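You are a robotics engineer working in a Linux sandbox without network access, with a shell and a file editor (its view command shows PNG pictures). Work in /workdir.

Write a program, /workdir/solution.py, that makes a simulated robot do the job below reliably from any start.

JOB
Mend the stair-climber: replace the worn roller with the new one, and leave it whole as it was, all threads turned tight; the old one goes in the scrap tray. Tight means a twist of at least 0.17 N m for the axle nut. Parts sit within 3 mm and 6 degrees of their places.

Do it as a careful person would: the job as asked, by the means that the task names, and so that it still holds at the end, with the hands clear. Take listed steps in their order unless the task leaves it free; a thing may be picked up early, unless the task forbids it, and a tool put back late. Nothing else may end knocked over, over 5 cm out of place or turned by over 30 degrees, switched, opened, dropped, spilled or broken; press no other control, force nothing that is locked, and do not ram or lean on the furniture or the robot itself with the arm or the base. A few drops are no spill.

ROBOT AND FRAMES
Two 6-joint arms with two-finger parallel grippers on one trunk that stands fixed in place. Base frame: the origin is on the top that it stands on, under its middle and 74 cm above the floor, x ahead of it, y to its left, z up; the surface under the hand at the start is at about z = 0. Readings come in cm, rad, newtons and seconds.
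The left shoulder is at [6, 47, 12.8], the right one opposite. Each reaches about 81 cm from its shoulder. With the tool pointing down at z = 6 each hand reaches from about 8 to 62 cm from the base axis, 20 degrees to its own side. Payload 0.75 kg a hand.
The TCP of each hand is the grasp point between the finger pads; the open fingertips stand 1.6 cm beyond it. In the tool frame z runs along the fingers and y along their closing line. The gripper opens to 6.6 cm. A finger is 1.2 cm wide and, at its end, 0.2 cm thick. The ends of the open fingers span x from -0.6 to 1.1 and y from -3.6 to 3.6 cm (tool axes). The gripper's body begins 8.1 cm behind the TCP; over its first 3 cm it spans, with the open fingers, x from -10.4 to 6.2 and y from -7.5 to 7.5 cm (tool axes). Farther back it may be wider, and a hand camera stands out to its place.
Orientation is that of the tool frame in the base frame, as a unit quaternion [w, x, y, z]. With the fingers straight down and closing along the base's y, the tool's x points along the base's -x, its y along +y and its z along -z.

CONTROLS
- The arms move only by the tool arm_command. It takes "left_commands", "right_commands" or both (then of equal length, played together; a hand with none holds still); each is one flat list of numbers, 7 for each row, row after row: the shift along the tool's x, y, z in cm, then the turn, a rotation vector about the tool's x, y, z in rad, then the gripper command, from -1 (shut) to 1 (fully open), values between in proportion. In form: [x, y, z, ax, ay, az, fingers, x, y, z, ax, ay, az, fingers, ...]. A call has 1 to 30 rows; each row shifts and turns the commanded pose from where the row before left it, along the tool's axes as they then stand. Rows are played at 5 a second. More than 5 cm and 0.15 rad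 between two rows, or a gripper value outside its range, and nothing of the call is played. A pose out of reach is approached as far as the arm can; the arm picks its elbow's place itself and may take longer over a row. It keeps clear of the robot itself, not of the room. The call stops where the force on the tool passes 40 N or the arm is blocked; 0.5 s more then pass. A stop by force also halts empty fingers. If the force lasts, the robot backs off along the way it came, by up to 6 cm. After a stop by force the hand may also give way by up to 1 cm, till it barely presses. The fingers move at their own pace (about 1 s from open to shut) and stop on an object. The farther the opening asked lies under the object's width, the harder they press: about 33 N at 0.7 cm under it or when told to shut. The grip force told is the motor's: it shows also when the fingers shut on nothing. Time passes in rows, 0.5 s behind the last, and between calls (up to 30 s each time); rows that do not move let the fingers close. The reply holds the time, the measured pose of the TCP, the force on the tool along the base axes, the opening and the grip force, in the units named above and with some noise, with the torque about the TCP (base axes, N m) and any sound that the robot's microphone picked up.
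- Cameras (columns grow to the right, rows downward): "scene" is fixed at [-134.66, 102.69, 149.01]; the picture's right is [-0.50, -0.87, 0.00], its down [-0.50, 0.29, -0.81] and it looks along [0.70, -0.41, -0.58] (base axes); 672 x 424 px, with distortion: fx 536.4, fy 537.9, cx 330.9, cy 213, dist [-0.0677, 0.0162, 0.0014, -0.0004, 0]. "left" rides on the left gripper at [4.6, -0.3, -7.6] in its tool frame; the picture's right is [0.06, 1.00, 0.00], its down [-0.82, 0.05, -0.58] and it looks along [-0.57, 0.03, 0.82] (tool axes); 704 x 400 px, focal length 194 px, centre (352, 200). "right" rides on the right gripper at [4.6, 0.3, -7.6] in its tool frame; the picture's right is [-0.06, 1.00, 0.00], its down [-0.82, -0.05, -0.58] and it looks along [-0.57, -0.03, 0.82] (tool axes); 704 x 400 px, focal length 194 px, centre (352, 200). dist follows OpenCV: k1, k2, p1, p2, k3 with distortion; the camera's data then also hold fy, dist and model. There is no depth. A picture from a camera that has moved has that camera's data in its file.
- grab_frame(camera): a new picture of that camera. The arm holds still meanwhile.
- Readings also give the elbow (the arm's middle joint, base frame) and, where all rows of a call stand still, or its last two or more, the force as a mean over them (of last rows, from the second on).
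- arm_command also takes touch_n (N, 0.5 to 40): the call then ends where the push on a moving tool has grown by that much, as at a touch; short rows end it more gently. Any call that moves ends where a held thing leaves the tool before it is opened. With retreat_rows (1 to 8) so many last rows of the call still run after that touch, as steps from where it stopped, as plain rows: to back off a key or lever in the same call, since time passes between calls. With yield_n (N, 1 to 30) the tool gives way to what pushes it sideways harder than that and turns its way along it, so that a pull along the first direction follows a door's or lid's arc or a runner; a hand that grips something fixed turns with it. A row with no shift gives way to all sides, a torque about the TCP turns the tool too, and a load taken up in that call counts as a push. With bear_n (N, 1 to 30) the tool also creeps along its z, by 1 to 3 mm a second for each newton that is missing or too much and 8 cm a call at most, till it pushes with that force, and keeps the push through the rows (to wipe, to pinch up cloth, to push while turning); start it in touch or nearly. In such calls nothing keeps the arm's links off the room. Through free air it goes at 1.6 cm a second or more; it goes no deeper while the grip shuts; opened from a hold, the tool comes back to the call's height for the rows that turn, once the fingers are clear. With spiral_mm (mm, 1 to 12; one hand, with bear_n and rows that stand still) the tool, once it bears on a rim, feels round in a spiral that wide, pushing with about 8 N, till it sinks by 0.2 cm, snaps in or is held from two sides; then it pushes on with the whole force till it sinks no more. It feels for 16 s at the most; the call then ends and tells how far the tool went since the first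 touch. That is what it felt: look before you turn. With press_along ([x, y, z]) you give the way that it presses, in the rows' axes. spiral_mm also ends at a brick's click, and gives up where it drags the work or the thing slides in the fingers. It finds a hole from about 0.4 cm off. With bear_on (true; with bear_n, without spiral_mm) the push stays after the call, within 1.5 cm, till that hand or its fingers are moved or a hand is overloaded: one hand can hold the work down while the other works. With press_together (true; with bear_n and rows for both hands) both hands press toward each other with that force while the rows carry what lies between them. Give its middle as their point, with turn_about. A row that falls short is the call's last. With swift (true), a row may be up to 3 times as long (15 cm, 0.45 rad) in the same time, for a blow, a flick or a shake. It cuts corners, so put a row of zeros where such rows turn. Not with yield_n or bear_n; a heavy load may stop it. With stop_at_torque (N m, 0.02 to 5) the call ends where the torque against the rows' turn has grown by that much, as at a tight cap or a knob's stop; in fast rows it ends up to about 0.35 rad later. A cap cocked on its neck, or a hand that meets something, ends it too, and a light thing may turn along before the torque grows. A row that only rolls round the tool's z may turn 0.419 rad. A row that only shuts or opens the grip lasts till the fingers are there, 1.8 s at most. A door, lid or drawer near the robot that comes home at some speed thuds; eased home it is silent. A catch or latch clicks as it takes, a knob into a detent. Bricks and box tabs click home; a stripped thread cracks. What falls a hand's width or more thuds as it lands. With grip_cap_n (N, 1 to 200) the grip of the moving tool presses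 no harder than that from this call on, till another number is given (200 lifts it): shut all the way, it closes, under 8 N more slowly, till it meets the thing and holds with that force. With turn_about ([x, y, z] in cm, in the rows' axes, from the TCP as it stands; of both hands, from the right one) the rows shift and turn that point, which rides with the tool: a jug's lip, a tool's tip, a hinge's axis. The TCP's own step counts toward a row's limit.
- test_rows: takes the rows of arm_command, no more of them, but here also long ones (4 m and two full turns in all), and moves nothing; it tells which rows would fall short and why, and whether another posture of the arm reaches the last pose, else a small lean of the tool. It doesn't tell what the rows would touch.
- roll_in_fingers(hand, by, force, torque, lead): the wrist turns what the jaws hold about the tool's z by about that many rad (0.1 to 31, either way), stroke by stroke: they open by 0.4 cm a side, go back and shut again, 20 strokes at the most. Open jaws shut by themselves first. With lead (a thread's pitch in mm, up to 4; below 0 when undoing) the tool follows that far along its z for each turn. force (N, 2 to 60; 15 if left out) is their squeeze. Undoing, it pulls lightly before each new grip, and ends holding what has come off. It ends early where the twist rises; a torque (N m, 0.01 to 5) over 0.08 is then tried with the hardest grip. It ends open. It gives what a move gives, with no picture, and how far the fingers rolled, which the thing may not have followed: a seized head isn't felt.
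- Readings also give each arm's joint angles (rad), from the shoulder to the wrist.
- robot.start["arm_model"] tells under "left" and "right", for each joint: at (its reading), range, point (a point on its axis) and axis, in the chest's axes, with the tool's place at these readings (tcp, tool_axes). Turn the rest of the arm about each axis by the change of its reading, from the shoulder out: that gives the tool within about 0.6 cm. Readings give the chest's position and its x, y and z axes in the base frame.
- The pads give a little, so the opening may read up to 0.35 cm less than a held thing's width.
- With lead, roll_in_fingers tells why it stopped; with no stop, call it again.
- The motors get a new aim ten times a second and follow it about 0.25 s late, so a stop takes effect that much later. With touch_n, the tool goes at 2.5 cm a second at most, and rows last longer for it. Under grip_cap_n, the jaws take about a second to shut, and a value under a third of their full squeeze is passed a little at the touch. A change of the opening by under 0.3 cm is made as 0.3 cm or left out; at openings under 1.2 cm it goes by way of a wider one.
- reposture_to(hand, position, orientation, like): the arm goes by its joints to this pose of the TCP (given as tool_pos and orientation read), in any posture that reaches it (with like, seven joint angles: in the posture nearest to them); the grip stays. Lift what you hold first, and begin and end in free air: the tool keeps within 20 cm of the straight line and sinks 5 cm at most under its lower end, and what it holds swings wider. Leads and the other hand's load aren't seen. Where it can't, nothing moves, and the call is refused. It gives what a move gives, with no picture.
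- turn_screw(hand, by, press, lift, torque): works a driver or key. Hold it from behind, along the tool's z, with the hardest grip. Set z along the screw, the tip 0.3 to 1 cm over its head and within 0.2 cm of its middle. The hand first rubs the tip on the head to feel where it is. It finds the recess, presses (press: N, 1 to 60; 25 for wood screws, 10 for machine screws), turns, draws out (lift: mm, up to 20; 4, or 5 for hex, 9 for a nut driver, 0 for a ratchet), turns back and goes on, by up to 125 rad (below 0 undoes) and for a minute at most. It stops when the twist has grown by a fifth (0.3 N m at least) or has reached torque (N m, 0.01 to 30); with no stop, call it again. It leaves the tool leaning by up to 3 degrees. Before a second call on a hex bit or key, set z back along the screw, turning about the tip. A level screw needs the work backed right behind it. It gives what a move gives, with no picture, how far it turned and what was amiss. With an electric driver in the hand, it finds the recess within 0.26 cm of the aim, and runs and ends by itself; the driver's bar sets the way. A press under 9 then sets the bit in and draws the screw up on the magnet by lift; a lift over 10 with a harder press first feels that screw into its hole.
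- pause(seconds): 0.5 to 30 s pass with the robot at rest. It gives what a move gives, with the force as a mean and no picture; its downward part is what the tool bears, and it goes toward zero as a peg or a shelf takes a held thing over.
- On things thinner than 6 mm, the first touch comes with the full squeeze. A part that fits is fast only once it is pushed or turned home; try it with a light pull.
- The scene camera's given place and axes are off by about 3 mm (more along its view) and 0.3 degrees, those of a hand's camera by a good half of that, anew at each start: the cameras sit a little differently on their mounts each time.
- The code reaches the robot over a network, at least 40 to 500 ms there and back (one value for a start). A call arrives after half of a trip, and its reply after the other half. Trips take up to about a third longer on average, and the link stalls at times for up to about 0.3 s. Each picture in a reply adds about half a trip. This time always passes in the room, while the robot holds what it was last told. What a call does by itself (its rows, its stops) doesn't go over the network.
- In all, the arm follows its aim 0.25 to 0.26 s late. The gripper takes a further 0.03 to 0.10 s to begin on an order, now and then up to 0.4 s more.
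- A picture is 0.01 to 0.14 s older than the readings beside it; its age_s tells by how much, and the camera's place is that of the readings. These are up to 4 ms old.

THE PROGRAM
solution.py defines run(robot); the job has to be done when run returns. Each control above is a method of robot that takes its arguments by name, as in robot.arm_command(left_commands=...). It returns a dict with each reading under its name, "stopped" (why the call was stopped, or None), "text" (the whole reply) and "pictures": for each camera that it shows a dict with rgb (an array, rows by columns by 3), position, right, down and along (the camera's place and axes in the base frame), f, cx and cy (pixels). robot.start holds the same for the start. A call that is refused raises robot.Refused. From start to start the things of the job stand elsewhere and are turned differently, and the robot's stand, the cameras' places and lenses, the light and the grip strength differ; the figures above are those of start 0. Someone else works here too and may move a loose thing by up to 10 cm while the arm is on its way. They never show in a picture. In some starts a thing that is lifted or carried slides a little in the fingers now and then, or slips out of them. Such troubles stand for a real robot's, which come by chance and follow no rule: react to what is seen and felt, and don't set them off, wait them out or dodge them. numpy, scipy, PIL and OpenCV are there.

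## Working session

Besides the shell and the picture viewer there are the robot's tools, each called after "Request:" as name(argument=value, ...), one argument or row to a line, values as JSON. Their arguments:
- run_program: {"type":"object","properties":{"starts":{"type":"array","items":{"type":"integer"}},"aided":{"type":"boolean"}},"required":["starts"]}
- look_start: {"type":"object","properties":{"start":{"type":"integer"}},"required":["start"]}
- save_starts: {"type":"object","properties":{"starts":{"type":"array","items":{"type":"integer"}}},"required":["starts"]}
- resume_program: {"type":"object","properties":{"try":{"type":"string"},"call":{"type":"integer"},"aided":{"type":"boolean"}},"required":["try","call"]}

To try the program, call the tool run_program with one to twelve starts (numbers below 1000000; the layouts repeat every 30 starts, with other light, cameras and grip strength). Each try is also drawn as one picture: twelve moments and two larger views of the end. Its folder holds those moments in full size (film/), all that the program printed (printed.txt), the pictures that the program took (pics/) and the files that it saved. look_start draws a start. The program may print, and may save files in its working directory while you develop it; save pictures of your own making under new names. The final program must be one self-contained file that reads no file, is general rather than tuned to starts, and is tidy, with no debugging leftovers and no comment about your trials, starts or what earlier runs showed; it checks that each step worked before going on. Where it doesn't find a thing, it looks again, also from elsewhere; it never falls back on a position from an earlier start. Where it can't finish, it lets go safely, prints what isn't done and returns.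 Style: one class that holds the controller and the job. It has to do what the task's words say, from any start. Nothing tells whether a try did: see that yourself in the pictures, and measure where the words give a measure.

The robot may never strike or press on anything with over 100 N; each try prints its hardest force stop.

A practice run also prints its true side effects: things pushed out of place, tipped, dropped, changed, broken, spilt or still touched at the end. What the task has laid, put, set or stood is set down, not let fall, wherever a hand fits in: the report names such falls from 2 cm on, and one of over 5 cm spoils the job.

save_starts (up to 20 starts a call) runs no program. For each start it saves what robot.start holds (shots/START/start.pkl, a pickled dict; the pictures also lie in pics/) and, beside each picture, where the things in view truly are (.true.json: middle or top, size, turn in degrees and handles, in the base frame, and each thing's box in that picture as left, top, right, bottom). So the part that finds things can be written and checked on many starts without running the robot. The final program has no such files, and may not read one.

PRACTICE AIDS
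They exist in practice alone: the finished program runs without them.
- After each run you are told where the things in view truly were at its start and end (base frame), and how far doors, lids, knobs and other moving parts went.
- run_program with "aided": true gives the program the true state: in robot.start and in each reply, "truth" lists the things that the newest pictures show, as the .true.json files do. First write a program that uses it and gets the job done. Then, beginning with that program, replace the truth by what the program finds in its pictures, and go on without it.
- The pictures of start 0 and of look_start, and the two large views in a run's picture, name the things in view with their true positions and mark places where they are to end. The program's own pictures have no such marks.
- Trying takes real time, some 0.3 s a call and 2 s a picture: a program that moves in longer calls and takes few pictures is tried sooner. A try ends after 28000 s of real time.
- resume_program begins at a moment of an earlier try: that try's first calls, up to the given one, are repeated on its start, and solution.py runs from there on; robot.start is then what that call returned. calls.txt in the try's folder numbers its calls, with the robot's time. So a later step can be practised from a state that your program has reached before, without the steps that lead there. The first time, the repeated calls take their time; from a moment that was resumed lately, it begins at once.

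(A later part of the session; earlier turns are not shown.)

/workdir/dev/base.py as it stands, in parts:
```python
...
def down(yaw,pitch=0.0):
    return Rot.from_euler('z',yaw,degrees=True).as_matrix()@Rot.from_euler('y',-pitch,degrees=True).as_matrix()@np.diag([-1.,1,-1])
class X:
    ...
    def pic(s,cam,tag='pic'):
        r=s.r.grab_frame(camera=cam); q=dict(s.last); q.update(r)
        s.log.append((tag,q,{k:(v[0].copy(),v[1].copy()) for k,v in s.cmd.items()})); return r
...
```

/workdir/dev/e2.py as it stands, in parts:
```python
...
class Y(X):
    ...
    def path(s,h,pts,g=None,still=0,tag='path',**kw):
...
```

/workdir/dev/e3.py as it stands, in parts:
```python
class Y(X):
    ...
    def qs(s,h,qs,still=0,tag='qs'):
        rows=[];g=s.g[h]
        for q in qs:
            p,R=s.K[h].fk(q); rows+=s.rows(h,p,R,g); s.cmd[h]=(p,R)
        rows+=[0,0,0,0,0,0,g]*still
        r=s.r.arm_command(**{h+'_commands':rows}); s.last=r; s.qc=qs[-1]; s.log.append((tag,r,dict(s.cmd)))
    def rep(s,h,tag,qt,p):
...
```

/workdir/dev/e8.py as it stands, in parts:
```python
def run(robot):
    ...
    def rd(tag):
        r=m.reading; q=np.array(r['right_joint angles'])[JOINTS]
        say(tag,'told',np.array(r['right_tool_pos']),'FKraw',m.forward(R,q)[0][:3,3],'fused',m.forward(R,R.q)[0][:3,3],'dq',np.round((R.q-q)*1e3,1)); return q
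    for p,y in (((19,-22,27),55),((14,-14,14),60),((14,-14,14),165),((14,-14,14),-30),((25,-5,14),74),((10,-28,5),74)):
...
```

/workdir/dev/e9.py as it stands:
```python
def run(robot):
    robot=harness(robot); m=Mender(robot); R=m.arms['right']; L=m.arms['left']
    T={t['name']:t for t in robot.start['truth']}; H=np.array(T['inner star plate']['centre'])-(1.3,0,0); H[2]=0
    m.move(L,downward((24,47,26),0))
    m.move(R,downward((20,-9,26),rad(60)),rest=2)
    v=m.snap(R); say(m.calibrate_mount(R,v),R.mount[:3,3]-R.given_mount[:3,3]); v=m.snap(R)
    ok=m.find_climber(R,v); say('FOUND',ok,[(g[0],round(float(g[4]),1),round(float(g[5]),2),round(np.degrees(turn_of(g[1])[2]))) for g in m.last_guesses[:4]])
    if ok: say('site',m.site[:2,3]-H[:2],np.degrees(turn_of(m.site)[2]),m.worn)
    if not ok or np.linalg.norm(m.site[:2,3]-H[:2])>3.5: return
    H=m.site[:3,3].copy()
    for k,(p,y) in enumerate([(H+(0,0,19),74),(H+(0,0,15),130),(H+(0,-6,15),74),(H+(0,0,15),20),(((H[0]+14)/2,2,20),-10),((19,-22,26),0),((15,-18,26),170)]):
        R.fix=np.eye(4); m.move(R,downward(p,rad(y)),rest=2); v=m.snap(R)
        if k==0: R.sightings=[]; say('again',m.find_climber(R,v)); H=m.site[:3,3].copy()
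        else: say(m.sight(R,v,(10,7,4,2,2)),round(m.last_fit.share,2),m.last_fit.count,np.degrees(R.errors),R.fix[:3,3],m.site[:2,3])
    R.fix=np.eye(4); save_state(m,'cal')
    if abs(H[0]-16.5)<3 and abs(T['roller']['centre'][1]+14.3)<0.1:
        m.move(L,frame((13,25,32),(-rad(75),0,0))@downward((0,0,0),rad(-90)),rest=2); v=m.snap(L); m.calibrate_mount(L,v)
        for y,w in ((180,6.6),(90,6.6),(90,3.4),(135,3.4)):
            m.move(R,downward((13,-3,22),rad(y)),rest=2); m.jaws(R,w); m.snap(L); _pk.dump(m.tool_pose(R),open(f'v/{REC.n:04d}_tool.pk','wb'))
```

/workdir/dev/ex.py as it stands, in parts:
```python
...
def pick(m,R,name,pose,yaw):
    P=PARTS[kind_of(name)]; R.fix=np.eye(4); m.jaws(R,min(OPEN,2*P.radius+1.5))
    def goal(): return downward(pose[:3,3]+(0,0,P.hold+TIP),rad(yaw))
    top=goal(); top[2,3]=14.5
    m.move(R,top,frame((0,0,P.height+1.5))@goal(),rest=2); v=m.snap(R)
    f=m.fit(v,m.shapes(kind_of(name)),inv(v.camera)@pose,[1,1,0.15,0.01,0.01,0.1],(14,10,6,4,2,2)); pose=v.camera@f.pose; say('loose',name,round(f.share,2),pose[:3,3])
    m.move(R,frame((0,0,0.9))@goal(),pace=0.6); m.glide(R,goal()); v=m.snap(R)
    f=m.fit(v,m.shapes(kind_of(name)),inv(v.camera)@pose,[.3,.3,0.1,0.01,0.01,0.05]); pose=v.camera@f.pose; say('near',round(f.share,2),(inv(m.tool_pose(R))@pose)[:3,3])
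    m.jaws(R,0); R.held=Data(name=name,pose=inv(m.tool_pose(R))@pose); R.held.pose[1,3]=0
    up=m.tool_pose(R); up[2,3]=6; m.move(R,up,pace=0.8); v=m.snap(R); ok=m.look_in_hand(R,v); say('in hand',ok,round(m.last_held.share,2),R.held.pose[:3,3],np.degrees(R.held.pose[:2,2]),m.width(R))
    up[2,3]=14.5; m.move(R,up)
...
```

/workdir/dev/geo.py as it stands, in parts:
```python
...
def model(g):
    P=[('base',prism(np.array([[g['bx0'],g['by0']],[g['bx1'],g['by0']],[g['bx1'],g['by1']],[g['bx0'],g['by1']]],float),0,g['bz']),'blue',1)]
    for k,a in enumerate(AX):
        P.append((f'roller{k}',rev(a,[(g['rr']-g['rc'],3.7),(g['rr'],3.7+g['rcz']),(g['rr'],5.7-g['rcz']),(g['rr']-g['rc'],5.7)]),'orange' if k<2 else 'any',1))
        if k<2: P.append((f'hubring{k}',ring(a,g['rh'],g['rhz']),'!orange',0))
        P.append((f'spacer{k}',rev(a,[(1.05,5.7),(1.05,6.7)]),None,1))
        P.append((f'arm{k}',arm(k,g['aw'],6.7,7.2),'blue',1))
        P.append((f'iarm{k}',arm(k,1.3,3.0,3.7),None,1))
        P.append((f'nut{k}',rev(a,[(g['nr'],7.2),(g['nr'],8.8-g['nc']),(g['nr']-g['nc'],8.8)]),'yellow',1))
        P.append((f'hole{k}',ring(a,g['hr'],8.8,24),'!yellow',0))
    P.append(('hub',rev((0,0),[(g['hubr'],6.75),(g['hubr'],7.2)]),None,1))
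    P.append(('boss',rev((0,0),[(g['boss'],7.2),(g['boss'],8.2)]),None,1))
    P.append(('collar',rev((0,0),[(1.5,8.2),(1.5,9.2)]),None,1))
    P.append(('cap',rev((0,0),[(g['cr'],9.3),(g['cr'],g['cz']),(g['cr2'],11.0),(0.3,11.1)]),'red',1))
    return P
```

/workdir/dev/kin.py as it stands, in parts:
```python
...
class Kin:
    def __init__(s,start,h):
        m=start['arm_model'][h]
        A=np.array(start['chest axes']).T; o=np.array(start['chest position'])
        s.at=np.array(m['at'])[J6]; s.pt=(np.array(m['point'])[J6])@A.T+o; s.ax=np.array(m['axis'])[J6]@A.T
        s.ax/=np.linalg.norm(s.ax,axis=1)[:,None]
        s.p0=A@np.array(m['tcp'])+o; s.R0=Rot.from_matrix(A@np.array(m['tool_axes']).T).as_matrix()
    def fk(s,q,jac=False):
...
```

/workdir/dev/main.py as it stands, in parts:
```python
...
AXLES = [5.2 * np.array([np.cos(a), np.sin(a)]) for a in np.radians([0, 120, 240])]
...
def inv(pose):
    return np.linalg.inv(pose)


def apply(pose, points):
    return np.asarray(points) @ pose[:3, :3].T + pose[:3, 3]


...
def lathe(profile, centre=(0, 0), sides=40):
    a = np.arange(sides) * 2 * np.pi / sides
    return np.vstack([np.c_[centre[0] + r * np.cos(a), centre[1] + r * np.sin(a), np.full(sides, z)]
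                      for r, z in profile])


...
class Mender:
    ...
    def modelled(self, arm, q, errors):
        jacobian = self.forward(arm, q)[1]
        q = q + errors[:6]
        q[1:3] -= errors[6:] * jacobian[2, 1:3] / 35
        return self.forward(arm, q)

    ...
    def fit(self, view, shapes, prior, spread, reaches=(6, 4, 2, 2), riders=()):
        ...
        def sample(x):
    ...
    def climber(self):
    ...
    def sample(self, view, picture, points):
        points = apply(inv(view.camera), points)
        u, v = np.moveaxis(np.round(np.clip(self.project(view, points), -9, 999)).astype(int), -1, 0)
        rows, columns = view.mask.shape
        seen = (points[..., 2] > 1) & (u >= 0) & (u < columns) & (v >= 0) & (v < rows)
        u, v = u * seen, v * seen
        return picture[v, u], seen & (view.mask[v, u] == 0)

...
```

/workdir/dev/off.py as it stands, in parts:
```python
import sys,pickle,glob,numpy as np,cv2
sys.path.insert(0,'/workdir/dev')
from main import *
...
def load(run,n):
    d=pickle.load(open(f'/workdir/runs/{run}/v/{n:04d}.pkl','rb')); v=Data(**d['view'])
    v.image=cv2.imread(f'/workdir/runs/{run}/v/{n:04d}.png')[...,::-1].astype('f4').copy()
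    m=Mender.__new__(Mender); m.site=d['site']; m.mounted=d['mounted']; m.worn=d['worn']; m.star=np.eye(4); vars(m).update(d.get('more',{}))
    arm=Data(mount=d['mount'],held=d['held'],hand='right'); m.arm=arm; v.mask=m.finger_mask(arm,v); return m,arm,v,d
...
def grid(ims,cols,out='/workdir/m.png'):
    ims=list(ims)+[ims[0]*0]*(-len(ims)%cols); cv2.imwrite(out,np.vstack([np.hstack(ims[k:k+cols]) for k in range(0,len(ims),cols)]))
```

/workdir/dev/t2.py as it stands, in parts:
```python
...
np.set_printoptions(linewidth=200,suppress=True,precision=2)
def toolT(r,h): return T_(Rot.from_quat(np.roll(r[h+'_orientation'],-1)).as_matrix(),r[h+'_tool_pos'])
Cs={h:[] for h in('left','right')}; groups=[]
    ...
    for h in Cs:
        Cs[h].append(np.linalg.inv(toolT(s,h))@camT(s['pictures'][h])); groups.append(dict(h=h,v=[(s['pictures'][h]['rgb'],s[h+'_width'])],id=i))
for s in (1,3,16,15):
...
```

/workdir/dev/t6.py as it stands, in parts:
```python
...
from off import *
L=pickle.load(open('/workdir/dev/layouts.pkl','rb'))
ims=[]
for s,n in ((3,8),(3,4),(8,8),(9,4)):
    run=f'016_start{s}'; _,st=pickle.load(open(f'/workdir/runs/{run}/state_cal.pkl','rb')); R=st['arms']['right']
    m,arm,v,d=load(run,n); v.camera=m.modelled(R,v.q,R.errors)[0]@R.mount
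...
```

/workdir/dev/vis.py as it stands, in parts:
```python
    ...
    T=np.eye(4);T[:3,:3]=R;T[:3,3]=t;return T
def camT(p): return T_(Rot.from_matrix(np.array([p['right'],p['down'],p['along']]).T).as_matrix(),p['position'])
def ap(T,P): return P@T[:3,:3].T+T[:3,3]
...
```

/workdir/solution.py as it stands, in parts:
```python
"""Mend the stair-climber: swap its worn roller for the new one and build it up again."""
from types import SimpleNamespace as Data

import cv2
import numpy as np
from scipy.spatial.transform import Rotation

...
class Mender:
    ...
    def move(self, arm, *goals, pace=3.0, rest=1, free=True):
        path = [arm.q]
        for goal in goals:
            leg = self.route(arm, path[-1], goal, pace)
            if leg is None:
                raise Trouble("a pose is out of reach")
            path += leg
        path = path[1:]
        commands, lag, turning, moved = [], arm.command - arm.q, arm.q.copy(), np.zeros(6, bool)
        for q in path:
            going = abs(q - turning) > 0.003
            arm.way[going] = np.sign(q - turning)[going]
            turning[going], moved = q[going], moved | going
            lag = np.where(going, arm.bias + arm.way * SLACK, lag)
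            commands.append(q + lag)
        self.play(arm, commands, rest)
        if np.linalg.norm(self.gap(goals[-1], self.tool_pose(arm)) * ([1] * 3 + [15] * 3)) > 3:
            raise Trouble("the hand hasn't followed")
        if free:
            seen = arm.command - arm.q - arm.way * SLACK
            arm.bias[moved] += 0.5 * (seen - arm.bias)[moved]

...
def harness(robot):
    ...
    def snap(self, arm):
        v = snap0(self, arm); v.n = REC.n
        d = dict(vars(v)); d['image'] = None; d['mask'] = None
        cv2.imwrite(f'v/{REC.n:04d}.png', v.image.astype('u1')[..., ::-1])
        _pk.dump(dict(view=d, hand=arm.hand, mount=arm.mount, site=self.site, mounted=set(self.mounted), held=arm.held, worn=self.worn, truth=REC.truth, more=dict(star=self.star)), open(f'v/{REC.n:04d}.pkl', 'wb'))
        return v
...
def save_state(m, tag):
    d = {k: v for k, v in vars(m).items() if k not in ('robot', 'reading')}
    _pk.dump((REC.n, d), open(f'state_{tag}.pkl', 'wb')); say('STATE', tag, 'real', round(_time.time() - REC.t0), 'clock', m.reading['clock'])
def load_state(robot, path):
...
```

View /workdir/m.png

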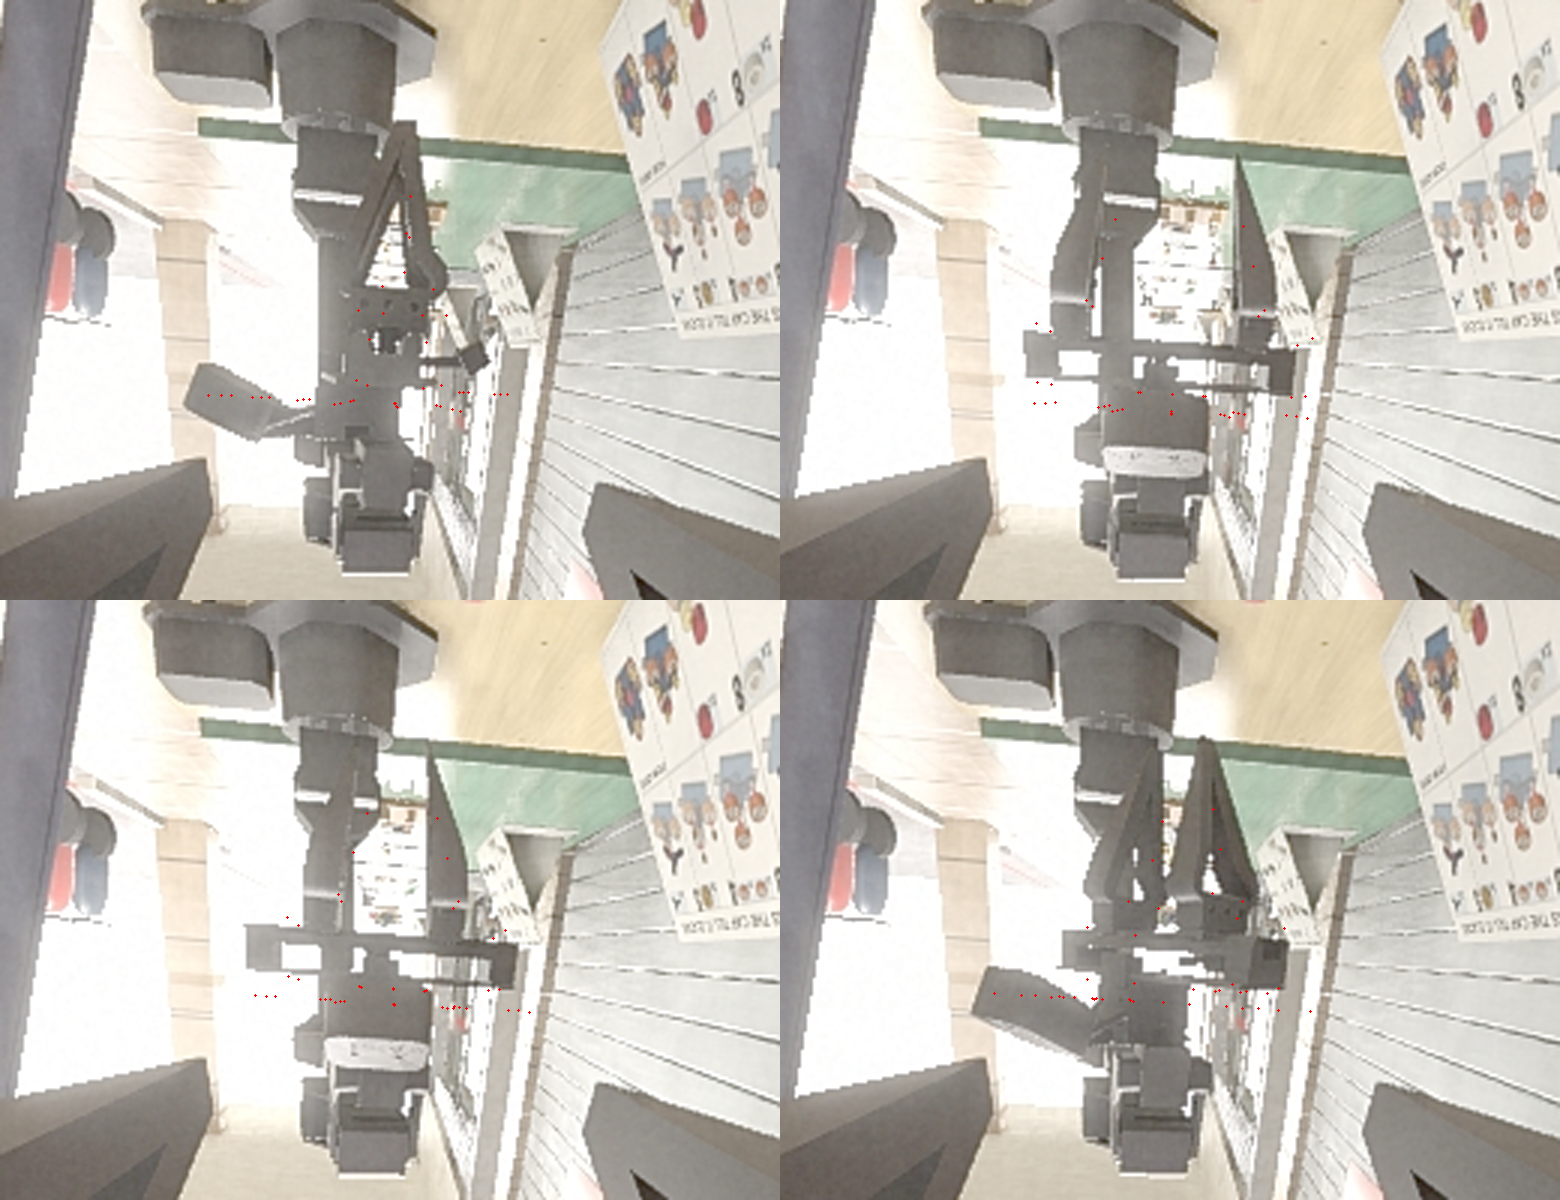

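View /workdir/m2.png

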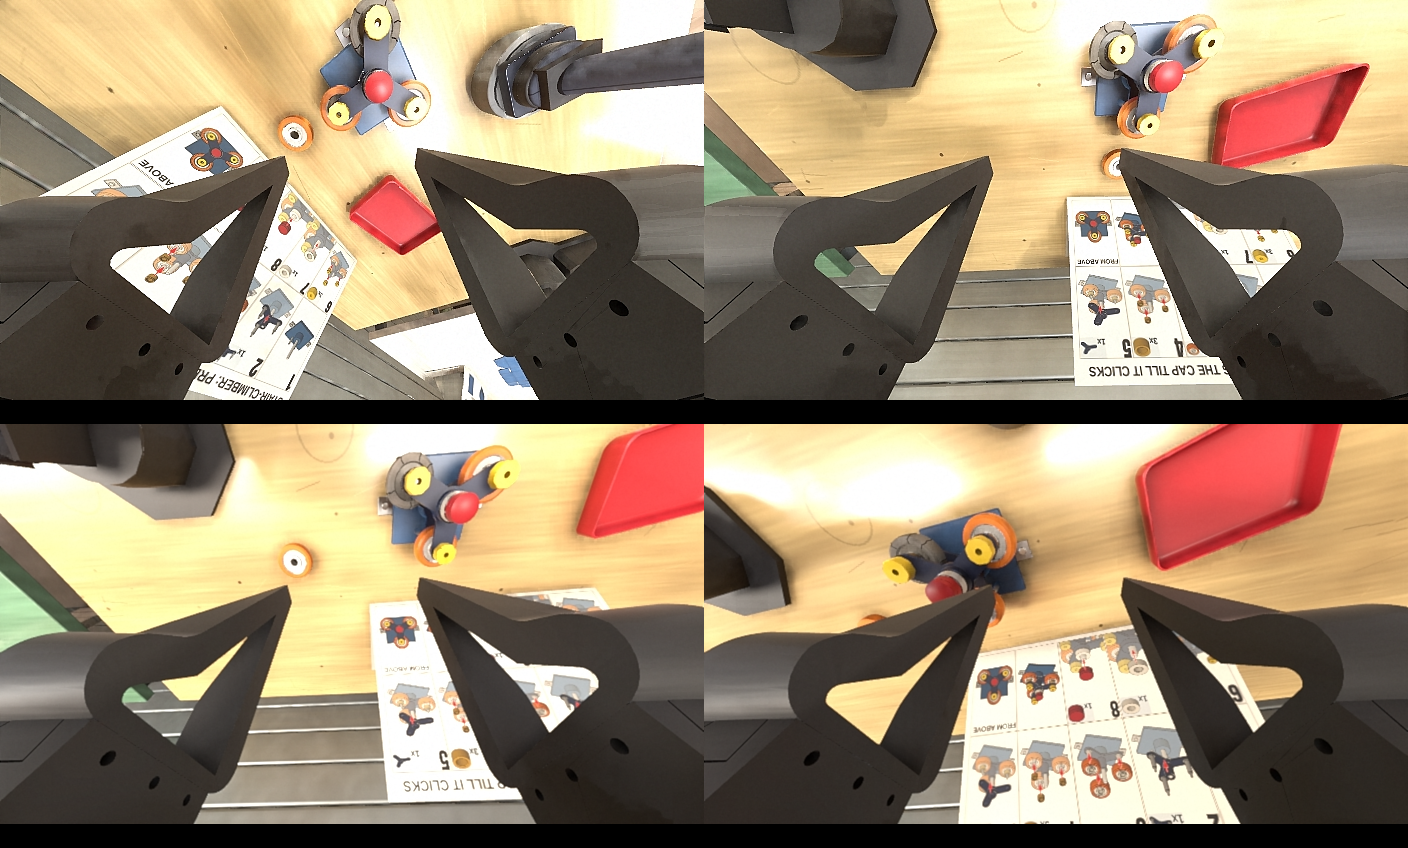

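```bash
cd /workdir
cat > dev/t8.py <<'E'
import sys; sys.path.insert(0,'/workdir/dev')
from off import *
L=pickle.load(open('/workdir/dev/layouts.pkl','rb'))
S={k:[] for k in ('nut','orange','cap','base','plate','worn','wood','hubw')}
for run in [f'016_start{s}' for s in (1,2,3,5,8,9,11)]+[f'017_start{s}' for s in (0,10,16,28)]:
    _,st=pickle.load(open(f'/workdir/runs/{run}/state_cal.pkl','rb')); R=st['arms']['right']
    for n in range(4,19,2):
        m,arm,v,d=load(run,n); m.site=st['site']; m.worn=2; v.camera=m.modelled(R,v.q,R.errors)[0]@R.mount
        a,b=m.climber(); f=m.fit(v,a+b,inv(v.camera)@m.site,[1,1,1,.1,.1,.1]); v.camera=m.site@inv(f.pose)
        def get(k,p):
            rgb,seen=m.sample(v,v.image,apply(m.site,p)); S[k].append(rgb[seen])
        for ax in AXLES: get('nut',lathe([(0.75,8.8)],ax,8))
        get('cap',lathe([(0.6,11.0)],sides=8))
        rp=np.array(L[int(run.split('start')[1])]['roller']['centre'])-np.array(L[int(run.split('start')[1])]['inner star plate']['centre'])+(1.3,0,0)
        get('orange',lathe([(2.35,2.0)],rp[:2],8))
        get('plate',np.array([(*(ax*0.55),7.2) for ax in AXLES]))
        get('wood',lathe([(15,0)],sides=60)[32:50])
def plot(fx,fy,xr,yr):
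    im=np.full((520,760,3),40,'u1')
    for k,c in (('wood',(120,170,200)),('nut',(0,255,255)),('orange',(0,128,255)),('cap',(0,0,255)),('plate',(255,100,50))):
        P=np.vstack(S[k]); r,g,b=P.T; top=P.max(1)+8
        for x,y in zip(fx(r,g,b,top),fy(r,g,b,top)): cv2.circle(im,(int((x-xr[0])/(xr[1]-xr[0])*760),int(520-(y-yr[0])/(yr[1]-yr[0])*520)),1,c,-1)
    for t in np.arange(-0.4,1,0.1):
        x=int((t-xr[0])/(xr[1]-xr[0])*760); y=int(520-(t-yr[0])/(yr[1]-yr[0])*520); cv2.line(im,(x,0),(x,520),(80,80,80)); cv2.line(im,(0,y),(760,y),(80,80,80))
        cv2.putText(im,f'{t:.1f}',(x,515),0,0.4,(255,255,255)); cv2.putText(im,f'{t:.1f}',(0,y),0,0.4,(255,255,255))
    return im
grid([plot(lambda r,g,b,t:(r-g)/t,lambda r,g,b,t:(g-b)/t,(-0.2,0.9),(-0.35,0.85)),plot(lambda r,g,b,t:t/300,lambda r,g,b,t:(g-b)/t,(0,0.95),(-0.35,0.85))],2)
E
python3 dev/t8.py
```

```text
(no output)
```

View /workdir/m.png

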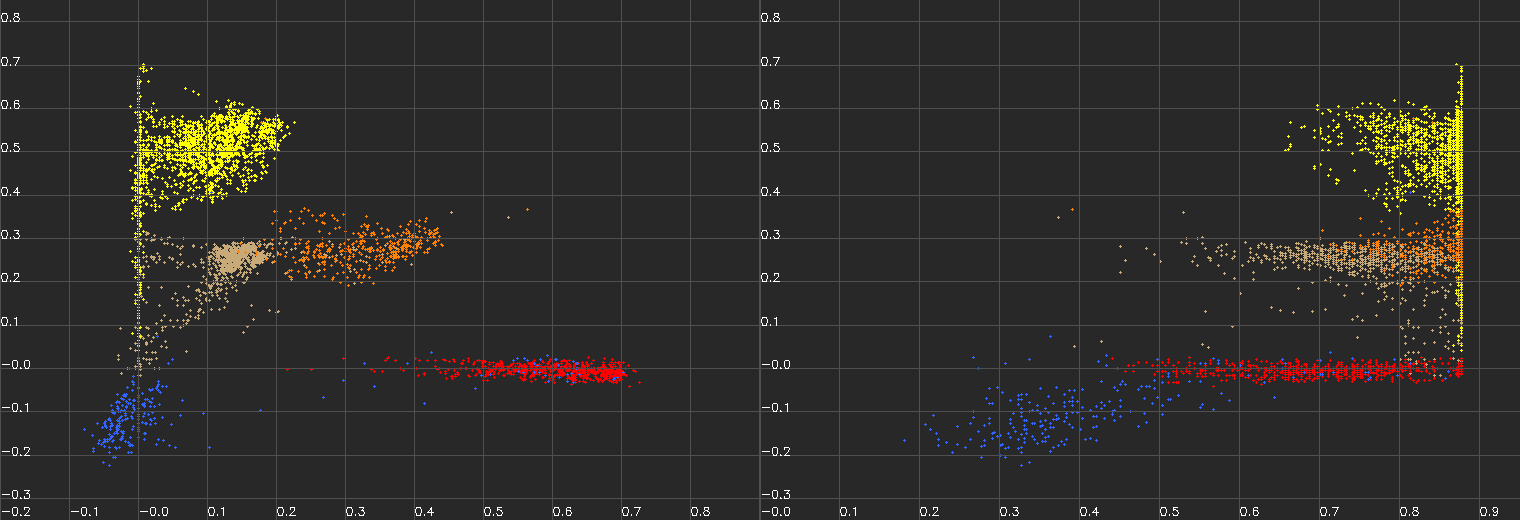

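```bash
cd /workdir && cp dev/main.py dev/main_v2.py && cat > dev/main.py <<'E'
"""Mend the stair-climber: swap its worn roller for the new one and build it up again.

The right hand does the work. Its camera matches a model of the climber to the edges in each picture; that
tells where the hand truly is, and from many such sightings the arm's own errors are learnt. Lengths are in
cm, angles in rad and poses are 4 x 4 matrices. A part's own frame lies in the middle of its underside.
"""
from types import SimpleNamespace as Data

import cv2
import numpy as np
from scipy import ndimage
from scipy.spatial.transform import Rotation

JOINTS = [0, 1, 3, 4, 5, 6]                                     # the readings' joints that move
SLACK = np.array([3.0, 15.0, 7.0, 4.0, 4.0, 4.5]) * 1e-3        # how far friction lets each trail its aim
STIFFNESS = np.array([50, 120, 200, 50, 40, 10])                # N m per rad
TIP = 1.6                                                       # from the TCP to the fingertips
OPEN = 6.6
SAFE = 15.0                                                     # height of the TCP that clears the climber
THREAD = 34.5                                                   # a nut's way from tight to free
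TWIST = 0.27                                                    # N m for the nuts, well above the 0.17 asked

# seat: height of the underside on the climber; hold: height of the fingertips over the underside;
# pin: top of what the part slides on; edge: where that pin first fills the part's bore.
PARTS = {
    "cap": Data(seat=9.3, radius=1.4, height=1.8, hold=0.4, pin=10.15, edge=10.15, colour="red"),
    "collar": Data(seat=8.2, radius=1.48, height=1.0, hold=0.25, pin=10.15, edge=10.15, colour="pale"),
    "nut": Data(seat=7.2, radius=1.18, height=1.6, hold=0.6, pin=7.8, edge=7.8, colour="yellow"),
    "plate": Data(seat=6.7, radius=1.66, height=1.5, hold=0.75, pin=10.15, edge=10.15, colour="blue"),
    "spacer": Data(seat=5.7, radius=1.05, height=1.0, hold=0.25, pin=7.8, edge=6.7, colour="brass"),
    "roller": Data(seat=3.7, radius=2.78, height=2.0, hold=0.5, pin=7.8, edge=6.7, colour="orange"),
    "worn": Data(seat=3.7, radius=2.78, height=2.0, hold=0.5, pin=7.8, edge=6.7, colour="grey"),
}
TAKE_OFF = ["cap", "collar", "nut0", "nut1", "nut2", "plate", "spacer", "worn"]
PUT_ON = ["roller", "spacer", "plate", "nut0", "nut1", "nut2", "collar", "cap"]
AXLES = [5.2 * np.array([np.cos(a), np.sin(a)]) for a in np.radians([0, 120, 240])]
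TRAY = Data(length=8.5, width=6.0, height=3.0, floor=0.4)       # half its length and width
CELL = 0.5
TABLE = np.stack(np.meshgrid(np.arange(-8, 52, CELL), np.arange(-56, 42, CELL), [0.0], indexing="ij"), -1)[:, :, 0]
LOOKOUTS = [((20, -9, 26), 1.0), ((19, -22, 26), 0.0), ((15, -18, 26), 3.0), ((15, -2, 22), -0.2),
            ((27, -30, 29), 0.3), ((26, -8, 24), 1.8), ((12, -12, 24), 1.4)]


def frame(position=(0, 0, 0), turn=(0, 0, 0)):
    pose = np.eye(4)
    pose[:3, :3] = Rotation.from_rotvec(turn).as_matrix()
    pose[:3, 3] = position
    return pose


def frame_of(position, axes):
    return frame(position, Rotation.from_matrix(np.transpose(axes)).as_rotvec())


def turn_of(pose):
    return Rotation.from_matrix(pose[:3, :3]).as_rotvec()


def yaw_of(pose):
    return np.arctan2(pose[1, 0], pose[0, 0])


def wrap(angle):
    return (angle + np.pi) % (2 * np.pi) - np.pi


def inv(pose):
    return np.linalg.inv(pose)


def apply(pose, points):
    return np.asarray(points) @ pose[:3, :3].T + pose[:3, 3]


def gap(goal, pose):
    return np.r_[goal[:3, 3] - pose[:3, 3], turn_of(goal @ inv(pose))]


def apart(a, b):
    """Distance seen from above."""
    return np.linalg.norm(np.asarray(a)[..., :2] - np.asarray(b)[..., :2], axis=-1)


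def raised(pose, rise):
    return frame((0, 0, rise)) @ pose


def downward(position, yaw):
    """Tool pose with the fingers down and the camera looking along yaw."""
    return frame(position, (0, 0, yaw)) @ np.diag([-1.0, 1.0, -1.0, 1.0])


def ramp(x, low, high):
    return np.clip((x - low) / (high - low), 0, 1)


def disc(radius):
    steps = np.arange(-int(radius), int(radius) + 1)
    return np.hypot(steps, steps[:, None]) <= radius


def lathe(profile, centre=(0, 0), sides=40):
    a = np.arange(sides) * 2 * np.pi / sides
    return np.vstack([np.c_[centre[0] + r * np.cos(a), centre[1] + r * np.sin(a), np.full(sides, z)]
                      for r, z in profile])


def box(x, y, z):
    return np.array([[a, b, c] for a in x for b in y for c in z], float)


def placed(pose, shapes):
    return [(apply(pose, cloud), colour, solid) for cloud, colour, solid in shapes]


def kind_of(name):
    return name.rstrip("012")


def likeness(colour, rgb):
    """How far each pixel is of that colour, from 0 to 1; None for "any"."""
    r, g, b = rgb[..., 0], rgb[..., 1], rgb[..., 2]
    top = np.maximum(np.maximum(r, g), b) + 8
    warm, gold = (r - g) / top, (g - b) / top
    rules = {
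        "red": lambda: ramp(warm, 0.25, 0.45) * ramp(gold, 0.16, 0.06),
        "orange": lambda: ramp(warm, 0.16, 0.28) * ramp(gold, 0.06, 0.16),
        "yellow": lambda: np.maximum(ramp(gold, 0.3, 0.44) * ramp(warm, 0.32, 0.22),
                                     0.7 * ramp(np.minimum(r, g), 244, 252)),
        "brass": lambda: ramp(warm + gold, 0.45, 0.65) * ramp(warm, 0.42, 0.32),
        "pale": lambda: ramp(abs(warm + gold), 0.28, 0.1) * ramp(top, 50, 90),
        "grey": lambda: ramp(abs(warm + gold), 0.33, 0.22) * ramp(top, 220, 170),
        "blue": lambda: ramp(warm + gold, 0.1, -0.15),
        "dark": lambda: ramp(top, 150, 70),
        "wood": lambda: (ramp(gold, 0.08, 0.14) * ramp(gold, 0.38, 0.32) * ramp(warm, 0.26, 0.2) * ramp(top, 70, 90)),
    }
    return rules[colour]() if colour in rules else None


class Mender:
    """The arm's controller, its sight and the job. A step that goes wrong raises RuntimeError."""

    def __init__(self, robot):
        self.robot, self.reading, self.rested = robot, robot.start, True
        self.site = self.worn = self.tray = self.bare = self.walls = self.plate_place = self.held = None
        self.star = np.eye(4)               # the star has some play on its stand, which is at self.site
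        self.mounted = set(TAKE_OFF)
        self.loose = {}                     # poses of the parts on the table
        self.use_arm("left")

    # ---------------------------------------------------------------- kinematics

    def use_arm(self, hand):
        start = self.robot.start
        model = start["arm_model"][hand]
        chest = frame_of(start["chest position"], start["chest axes"])
        axes = np.array(model["axis"])[JOINTS] @ chest[:3, :3].T
        self.hand, self.opening = hand, OPEN
        self.chain = Data(at=np.array(model["at"])[JOINTS], limits=np.array(model["range"])[JOINTS],
                          points=apply(chest, np.array(model["point"])[JOINTS]),
                          axes=axes / np.linalg.norm(axes, axis=1, keepdims=True),
                          tool=chest @ frame_of(model["tcp"], model["tool_axes"]))
        self.errors, self.fix, self.sightings = np.zeros(8), np.eye(4), []
        self.way, self.bias = np.zeros(6), np.zeros(6)
        self.q = self.read_joints(start)
        self.command = self.q.copy()
        picture = start["pictures"][hand]
        camera = frame_of(picture["position"], [picture[k] for k in ("right", "down", "along")])
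        self.given_mount = self.mount = inv(self.forward(self.q)[0]) @ camera

    def forward(self, q):
        """The tool's pose as the robot reckons it, and its Jacobian."""
        chain = self.chain
        turns = Rotation.from_rotvec(chain.axes * (q - chain.at)[:, None]).as_matrix()
        pose, points, axes = np.eye(4), [], []
        for turn, point, axis in zip(turns, chain.points, chain.axes):
            points.append(apply(pose, point))
            axes.append(pose[:3, :3] @ axis)
            step = np.eye(4)
            step[:3, :3], step[:3, 3] = turn, point - turn @ point
            pose = pose @ step
        pose = pose @ chain.tool
        return pose, np.vstack([np.cross(axes, pose[:3, 3] - points).T, np.transpose(axes)])

    def modelled(self, q, errors):
        """The same with six joint offsets and the sag of shoulder and elbow."""
        jacobian = self.forward(q)[1]
        q = q + errors[:6]
        q[1:3] -= errors[6:] * jacobian[2, 1:3] / 35
        return self.forward(q)

    def tool_pose(self, q=None):
        return self.fix @ self.modelled(self.q if q is None else q, self.errors)[0]

    def solve(self, goal, q):
        """Joint angles for this pose, near q and within the joints' ranges, or None."""
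        goal, limits = inv(self.fix) @ goal, self.chain.limits
        for _ in range(25):
            pose, jacobian = self.modelled(q, self.errors)
            step = np.linalg.lstsq(jacobian, gap(goal, pose), rcond=None)[0]
            q = q + step * min(1, 0.4 / max(abs(step).max(), 1e-9))
            if abs(step).max() < 5e-5:
                return q if (q > limits[:, 0] + 0.05).all() and (q < limits[:, 1] - 0.05).all() else None
        return None

    def bearing(self, point):
        """The direction from the shoulder: the yaw at which the wrist is not rolled."""
        x, y, _ = point - self.chain.points[0]
        return np.arctan2(y, x)

    def reaches(self, goal):
        bearing = self.bearing(goal[:3, 3])
        q = self.solve(goal, np.array([bearing, 0, 1.5, 0, 1.5, wrap(bearing - yaw_of(goal) + np.pi)]))
        return q is not None and q[2] > 0.35 and abs(q[5]) < 2.9

    def read_joints(self, reading):
        """The joint angles, made finer by the tool's pose in the same reading."""
        q = np.array(reading[self.hand + "_joint angles"])[JOINTS]
        pose, jacobian = self.forward(q)
        told = frame(reading[self.hand + "_tool_pos"],
                     Rotation.from_quat(np.roll(reading[self.hand + "_orientation"], -1)).as_rotvec())
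        weight = 1 / np.array([0.012] * 3 + [8e-4] * 3)
        rows = np.vstack([np.eye(6) / 8e-4, jacobian * weight[:, None]])
        return q + np.linalg.lstsq(rows, np.r_[np.zeros(6), gap(told, pose) * weight], rcond=None)[0]

    # -------------------------------------------------------------------- motion

    def width(self):
        return self.reading[self.hand + "_width"]

    def row(self, shift=(0, 0, 0), turn=(0, 0, 0)):
        return [float(v) for v in (*shift, *turn, 2 * self.opening / OPEN - 1)]

    def send(self, rows, **options):
        self.rested = not any(rows[-1][:6])
        for k in range(0, len(rows), 30):
            self.reading = self.robot.arm_command(**{self.hand + "_commands": sum(rows[k:k + 30], [])}, **options)
            self.q = self.read_joints(self.reading)
            if self.reading["stopped"]:
                self.command, self.way = self.q + self.bias, np.zeros(6)
                raise RuntimeError(self.reading["stopped"])

    def play(self, commands=(), rest=1):
        """Leads the arm's aim through these joint angles."""
        rows, last = [], self.forward(self.command)[0]
        for command in commands:
            pose = self.forward(command)[0]
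            step = inv(last) @ pose
            turn = turn_of(step)
            count = int(max(np.linalg.norm(step[:3, 3]) / 4.8, np.linalg.norm(turn) / 0.145)) + 1
            rows += [self.row(apply(frame(turn=-turn * k / count), step[:3, 3] / count), turn / count)
                     for k in range(count)]
            last, self.command = pose, command
        self.send(rows + [self.row()] * rest)

    def jaws(self, opening):
        self.opening = min(opening, OPEN)
        self.play(rest=2)

    def roll(self, angle, **options):
        """Turns the wrist alone to this angle."""
        turn = angle - self.command[5]
        count = int(abs(turn) / 0.41) + 1
        self.command = np.r_[self.command[:5], angle]
        self.send([self.row(turn=(0, 0, turn / count))] * count, **options)

    def route(self, q, goal, pace):
        """Joint angles along the straight way to a pose, turning whichever way round the wrist allows."""
        start = self.tool_pose(q)
        shift, turn = np.split(gap(goal, start), 2)
        angle = np.linalg.norm(turn)
        for turn in [turn, turn * (1 - 2 * np.pi / angle)] if angle > 1 else [turn]:
            count = int(max(np.linalg.norm(shift) / pace, np.linalg.norm(turn) / 0.135)) + 1
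            path = [q]
            for share in np.r_[np.arange(1, count), count - 0.2, count] / count:
                pose = frame(turn=turn * share) @ start
                pose[:3, 3] = start[:3, 3] + shift * share
                path.append(self.solve(pose, path[-1]))
                if path[-1] is None:
                    break
            else:
                return path[1:]
        raise RuntimeError("a pose is out of reach")

    def move(self, *goals, pace=3.0, rest=1, free=True):
        """Goes through these poses, with each joint's aim ahead of it by its friction."""
        path = [self.q]
        for goal in goals:
            path += self.route(path[-1], goal, pace)
        commands, lead, turning, moved = [], self.command - self.q, self.q.copy(), np.zeros(6, bool)
        for q in path[1:]:
            going = abs(q - turning) > 0.003
            self.way[going] = np.sign(q - turning)[going]
            turning[going], moved = q[going], moved | going
            lead = np.where(going, self.bias + self.way * SLACK, lead)
            commands.append(q + lead)
        self.play(commands, rest)
        if np.linalg.norm(gap(goals[-1], self.tool_pose()) * [1, 1, 1, 15, 15, 15]) > 3:
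            raise RuntimeError("the hand has not followed")
        if free:
            self.bias[moved] += 0.5 * (self.command - self.q - self.way * SLACK - self.bias)[moved]

    def rise(self, height=SAFE, pace=3.0):
        here = self.tool_pose()
        if here[2, 3] < height - 0.6:
            self.move(raised(here, height - here[2, 3]), pace=pace, rest=0, free=False)

    def travel(self, goal):
        """Goes up, across above the climber and down."""
        self.rise()
        self.fix = np.eye(4)
        above = [raised(goal, SAFE - goal[2, 3])] if goal[2, 3] < SAFE - 0.5 else []
        self.move(*above, goal, rest=2)

    def glide(self, goal):
        """Comes down on a pose in short steps, each of which makes up for the miss of the last."""
        if self.tool_pose()[2, 3] > goal[2, 3] + 1.4:
            self.move(raised(goal, 0.9), pace=0.6, rest=0)
        for _ in range(8):
            left = self.tool_pose()[2, 3] - goal[2, 3]
            if left < 0.1:
                return
            q = self.solve(raised(goal, max(left - 0.5, 0.35 * left)), self.q)
            if q is None or self.command[1] - self.q[1] - self.bias[1] > 2.2 * SLACK[1]:
                break
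            self.play([self.command + 0.6 * (q - self.q), self.command + q - self.q], rest=0)
        if left > 0.25:
            raise RuntimeError("the hand does not get down")

    def offset(self, goal):
        """The fingertips' way to the goal, outward, sideways and up, and what each joint does to it."""
        pose, tip = self.tool_pose(), np.array([0, 0, TIP])
        jacobian = self.forward(self.q)[1]
        jacobian = jacobian[:3] + np.cross(jacobian[3:].T, pose[:3, :3] @ tip).T
        side = jacobian[:, 0] / np.linalg.norm(jacobian[:, 0])
        axes = np.array([np.cross(side, (0, 0, 1)), side, (0, 0, 1)])
        return axes @ (apply(goal, tip) - apply(pose, tip)), axes @ jacobian

    def settle(self, goal, within):
        """Nudges the fingertips over the goal with the wrist, which leaves their height alone."""
        for _ in range(7):
            miss, jacobian = self.offset(goal)
            if np.hypot(*miss[:2]) < within:
                return
            step = np.zeros(6)
            for axis, joint in ((0, 4), (1, 3)):
                if abs(miss[axis]) > 0.6 * within:
                    step[joint] = 0.8 * miss[axis] / jacobian[axis, joint]
            way = np.where(step, np.sign(step), self.way)
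            step += 0.5 * (way - self.way) * SLACK
            self.way = way
            self.play([self.command + step])

    def heave(self, rise):
        """Raises or lowers the hand by the shoulder alone, which is straight; tells how far it went."""
        command, before = self.command.copy(), self.tool_pose()[2, 3]
        self.way[1] = -np.sign(rise)
        command[1] = self.q[1] + self.bias[1] + self.way[1] * SLACK[1] + rise / self.forward(self.q)[1][2, 1]
        self.play([(self.command + command) / 2, command], rest=2)
        return self.tool_pose()[2, 3] - before

    def touch_down(self, most):
        """Lowers the hand till what it holds rests on something; tells whether it did."""
        floor = self.tool_pose()[2, 3] - most
        while self.tool_pose()[2, 3] > floor:
            if self.heave(-0.35) > -0.12 and self.heave(-0.5) > -0.15:
                return True
        return False

    def relax(self):
        """Takes all push out of the arm, so that it stays put when the fingers let go."""
        self.way = np.zeros(6)
        self.play([self.q + self.bias], rest=0)

    def push(self, force):
        """What to add to the aim for a downward force."""
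        return -force * self.forward(self.q)[1][2] / 100 / STIFFNESS

    # --------------------------------------------------------------------- sight

    def snap(self):
        if not self.rested:
            self.play()
        picture = self.robot.grab_frame(camera=self.hand)["pictures"][self.hand]
        view = Data(image=picture["rgb"].astype(np.float32), f=picture["f"], q=self.q, width=self.width(),
                    centre=np.array([picture["cx"], picture["cy"]]) - 0.5, camera=self.tool_pose() @ self.mount)
        self.mask_fingers(view)
        return view

    @staticmethod
    def project(view, points):
        return points[..., :2] / np.maximum(points[..., 2:], 0.3) * view.f + view.centre

    def sample(self, view, picture, points):
        """The picture's values at these points of the room, and which of them are in sight."""
        points = apply(inv(view.camera), points)
        u, v = np.moveaxis(np.round(np.clip(self.project(view, points), -9, 9999)).astype(int), -1, 0)
        rows, columns = view.mask.shape
        seen = (points[..., 2] > 1) & (u >= 0) & (u < columns) & (v >= 0) & (v < rows)
        u, v = u * seen, v * seen
        return picture[v, u], seen & (view.mask[v, u] == 0)

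    def cover(self, view, mask, points, rim):
        pixels = np.round(np.clip(self.project(view, points), -3000, 3000) * 8).astype(np.int32)
        hull = cv2.convexHull(pixels)
        cv2.fillConvexPoly(mask, hull, 1, shift=3)
        cv2.polylines(mask, [hull], True, 1, rim, shift=3)

    def mask_fingers(self, view):
        view.mask = np.zeros(view.image.shape[:2], np.uint8)
        blade = [(0.75, 0.13, 1.89), (0.75, 0.23, 1.89), (-0.29, 0.13, 1.89), (-1.6, 0.1, -5.7),
                 (1.85, 1.65, -2.9), (1.5, 0.1, -5.7), (1.0, 3.0, -5.7)]
        root = [(1.75, 1.5, -2.4), (2.0, 4.5, -2.6), (1.0, 7.0, -4.0), (-1.0, 7.0, -6.0), (-1.6, 0.1, -6.0)]
        for side in (-1, 1):
            for piece in (blade, root):
                points = (np.array(piece) + (0, view.width / 2, 0)) * (1, side, 1)
                self.cover(view, view.mask, apply(inv(self.mount), points), 4)

    def outline(self, view, points):
        """Evenly spaced points on a convex body's outline, and the outward directions there."""
        pixels = self.project(view, points)
        hull = cv2.convexHull(pixels.astype(np.float32), returnPoints=False)[:, 0]
        hull = np.r_[hull, hull[0]]
        sides = np.diff(pixels[hull], axis=0)
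        lengths = np.maximum(np.hypot(*sides.T), 1e-6)
        ends = np.r_[0, np.cumsum(lengths)]
        count = int(np.clip(ends[-1] / 2.5, 8, 400))
        along = (np.arange(count) + 0.5) * ends[-1] / count
        k = np.searchsorted(ends, along) - 1
        share, a, b = (along - ends[k]) / lengths[k], points[hull[k]], points[hull[k + 1]]
        share = share * a[:, 2] / (share * a[:, 2] + (1 - share) * b[:, 2])
        return a + share[:, None] * (b - a), (sides / lengths[:, None])[k][:, ::-1] * (1, -1)

    def visible(self, view, shapes, pose):
        """The pieces of these shapes' outlines that nothing hides."""
        mask, eye, found = view.mask.copy(), inv(pose)[:3, 3], []
        rows, columns = mask.shape
        depth = [(-round(cloud[:, 2].min(), 2), apart(cloud.mean(0), eye)) for cloud, _, _ in shapes]
        for k in sorted(range(len(shapes)), key=depth.__getitem__):
            cloud, colour, solid = shapes[k]
            points = apply(pose, cloud)
            if points[:, 2].min() < 1:
                continue
            if colour:
                samples, normals = self.outline(view, points)
                u, v = np.round(self.project(view, samples)).astype(int).T
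                seen = (u > 2) & (u < columns - 3) & (v > 2) & (v < rows - 3)
                seen[seen] = mask[v[seen], u[seen]] == 0
                if seen.any():
                    found.append((colour, samples[seen], normals[seen], np.full(seen.sum(), k)))
            if solid:
                self.cover(view, mask, points, 3)
        return found

    @staticmethod
    def find_edges(view, pixels, normals, colour, reach):
        """How far out from each pixel the colour ends ("-colour": begins), and how clearly."""
        steps = np.arange(-reach - 2, reach + 2.01, 0.5)
        strip = 0
        for side in (-0.8, 0, 0.8):
            grid = (pixels + side * normals[:, ::-1] * (1, -1))[:, None] + steps[None, :, None] * normals[:, None]
            strip = strip + cv2.remap(view.image, grid.astype(np.float32), None, cv2.INTER_LINEAR,
                                      borderMode=cv2.BORDER_REPLICATE) / 3
        slope, steps = np.linalg.norm(strip[:, 2:] - strip[:, :-2], axis=-1), steps[1:-1]
        response = np.minimum(slope / (0.25 * strip.mean(-1)[:, 1:-1] + 12), 1.5)
        alike = likeness(colour.lstrip("-"), strip)
        if alike is not None:
            alike = np.pad(-alike if colour[0] == "-" else alike, ((0, 0), (2, 2)), "edge")
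            response *= np.clip(alike[:, :-6] - alike[:, 6:], 0, 1)
        response *= np.exp(-0.5 * (steps / (reach + 1)) ** 2)
        response[:, :3] = response[:, -3:] = 0
        each, peak = np.arange(len(pixels)), response.argmax(1)
        strength = response[each, peak]
        window = np.clip(peak[:, None] + np.arange(-2, 3), 0, len(steps) - 1)
        peak = window[each, slope[each[:, None], window].argmax(1)]
        window = np.clip(peak[:, None] + np.arange(-2, 3), 0, len(steps) - 1)
        mass = slope[each[:, None], window]
        mass = np.maximum(mass - 0.4 * mass.max(1, keepdims=True), 0) + 1e-6
        return (mass * steps[window]).sum(1) / mass.sum(1), ramp(strength, 0.1, 0.5)

    def fit(self, view, shapes, prior, spread, reaches=(6, 4, 2, 2), riders=()):
        """Moves the shapes from the prior pose till their outlines lie on the picture's edges.

        spread is how far the prior may be off along and about its axes. Riders move along, but may also
        shift a little in the plane. The result's share is how much of the outline was found.
        """
        prior = inv(view.camera) @ prior
        pose, shift = prior, np.eye(4)
        stiffness = np.diag(1 / np.array([*spread, 0.04, 0.04, 0.012]) ** 2)
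        for reach in reaches:
            found = self.visible(view, shapes + placed(shift, riders), pose)
            if not found:
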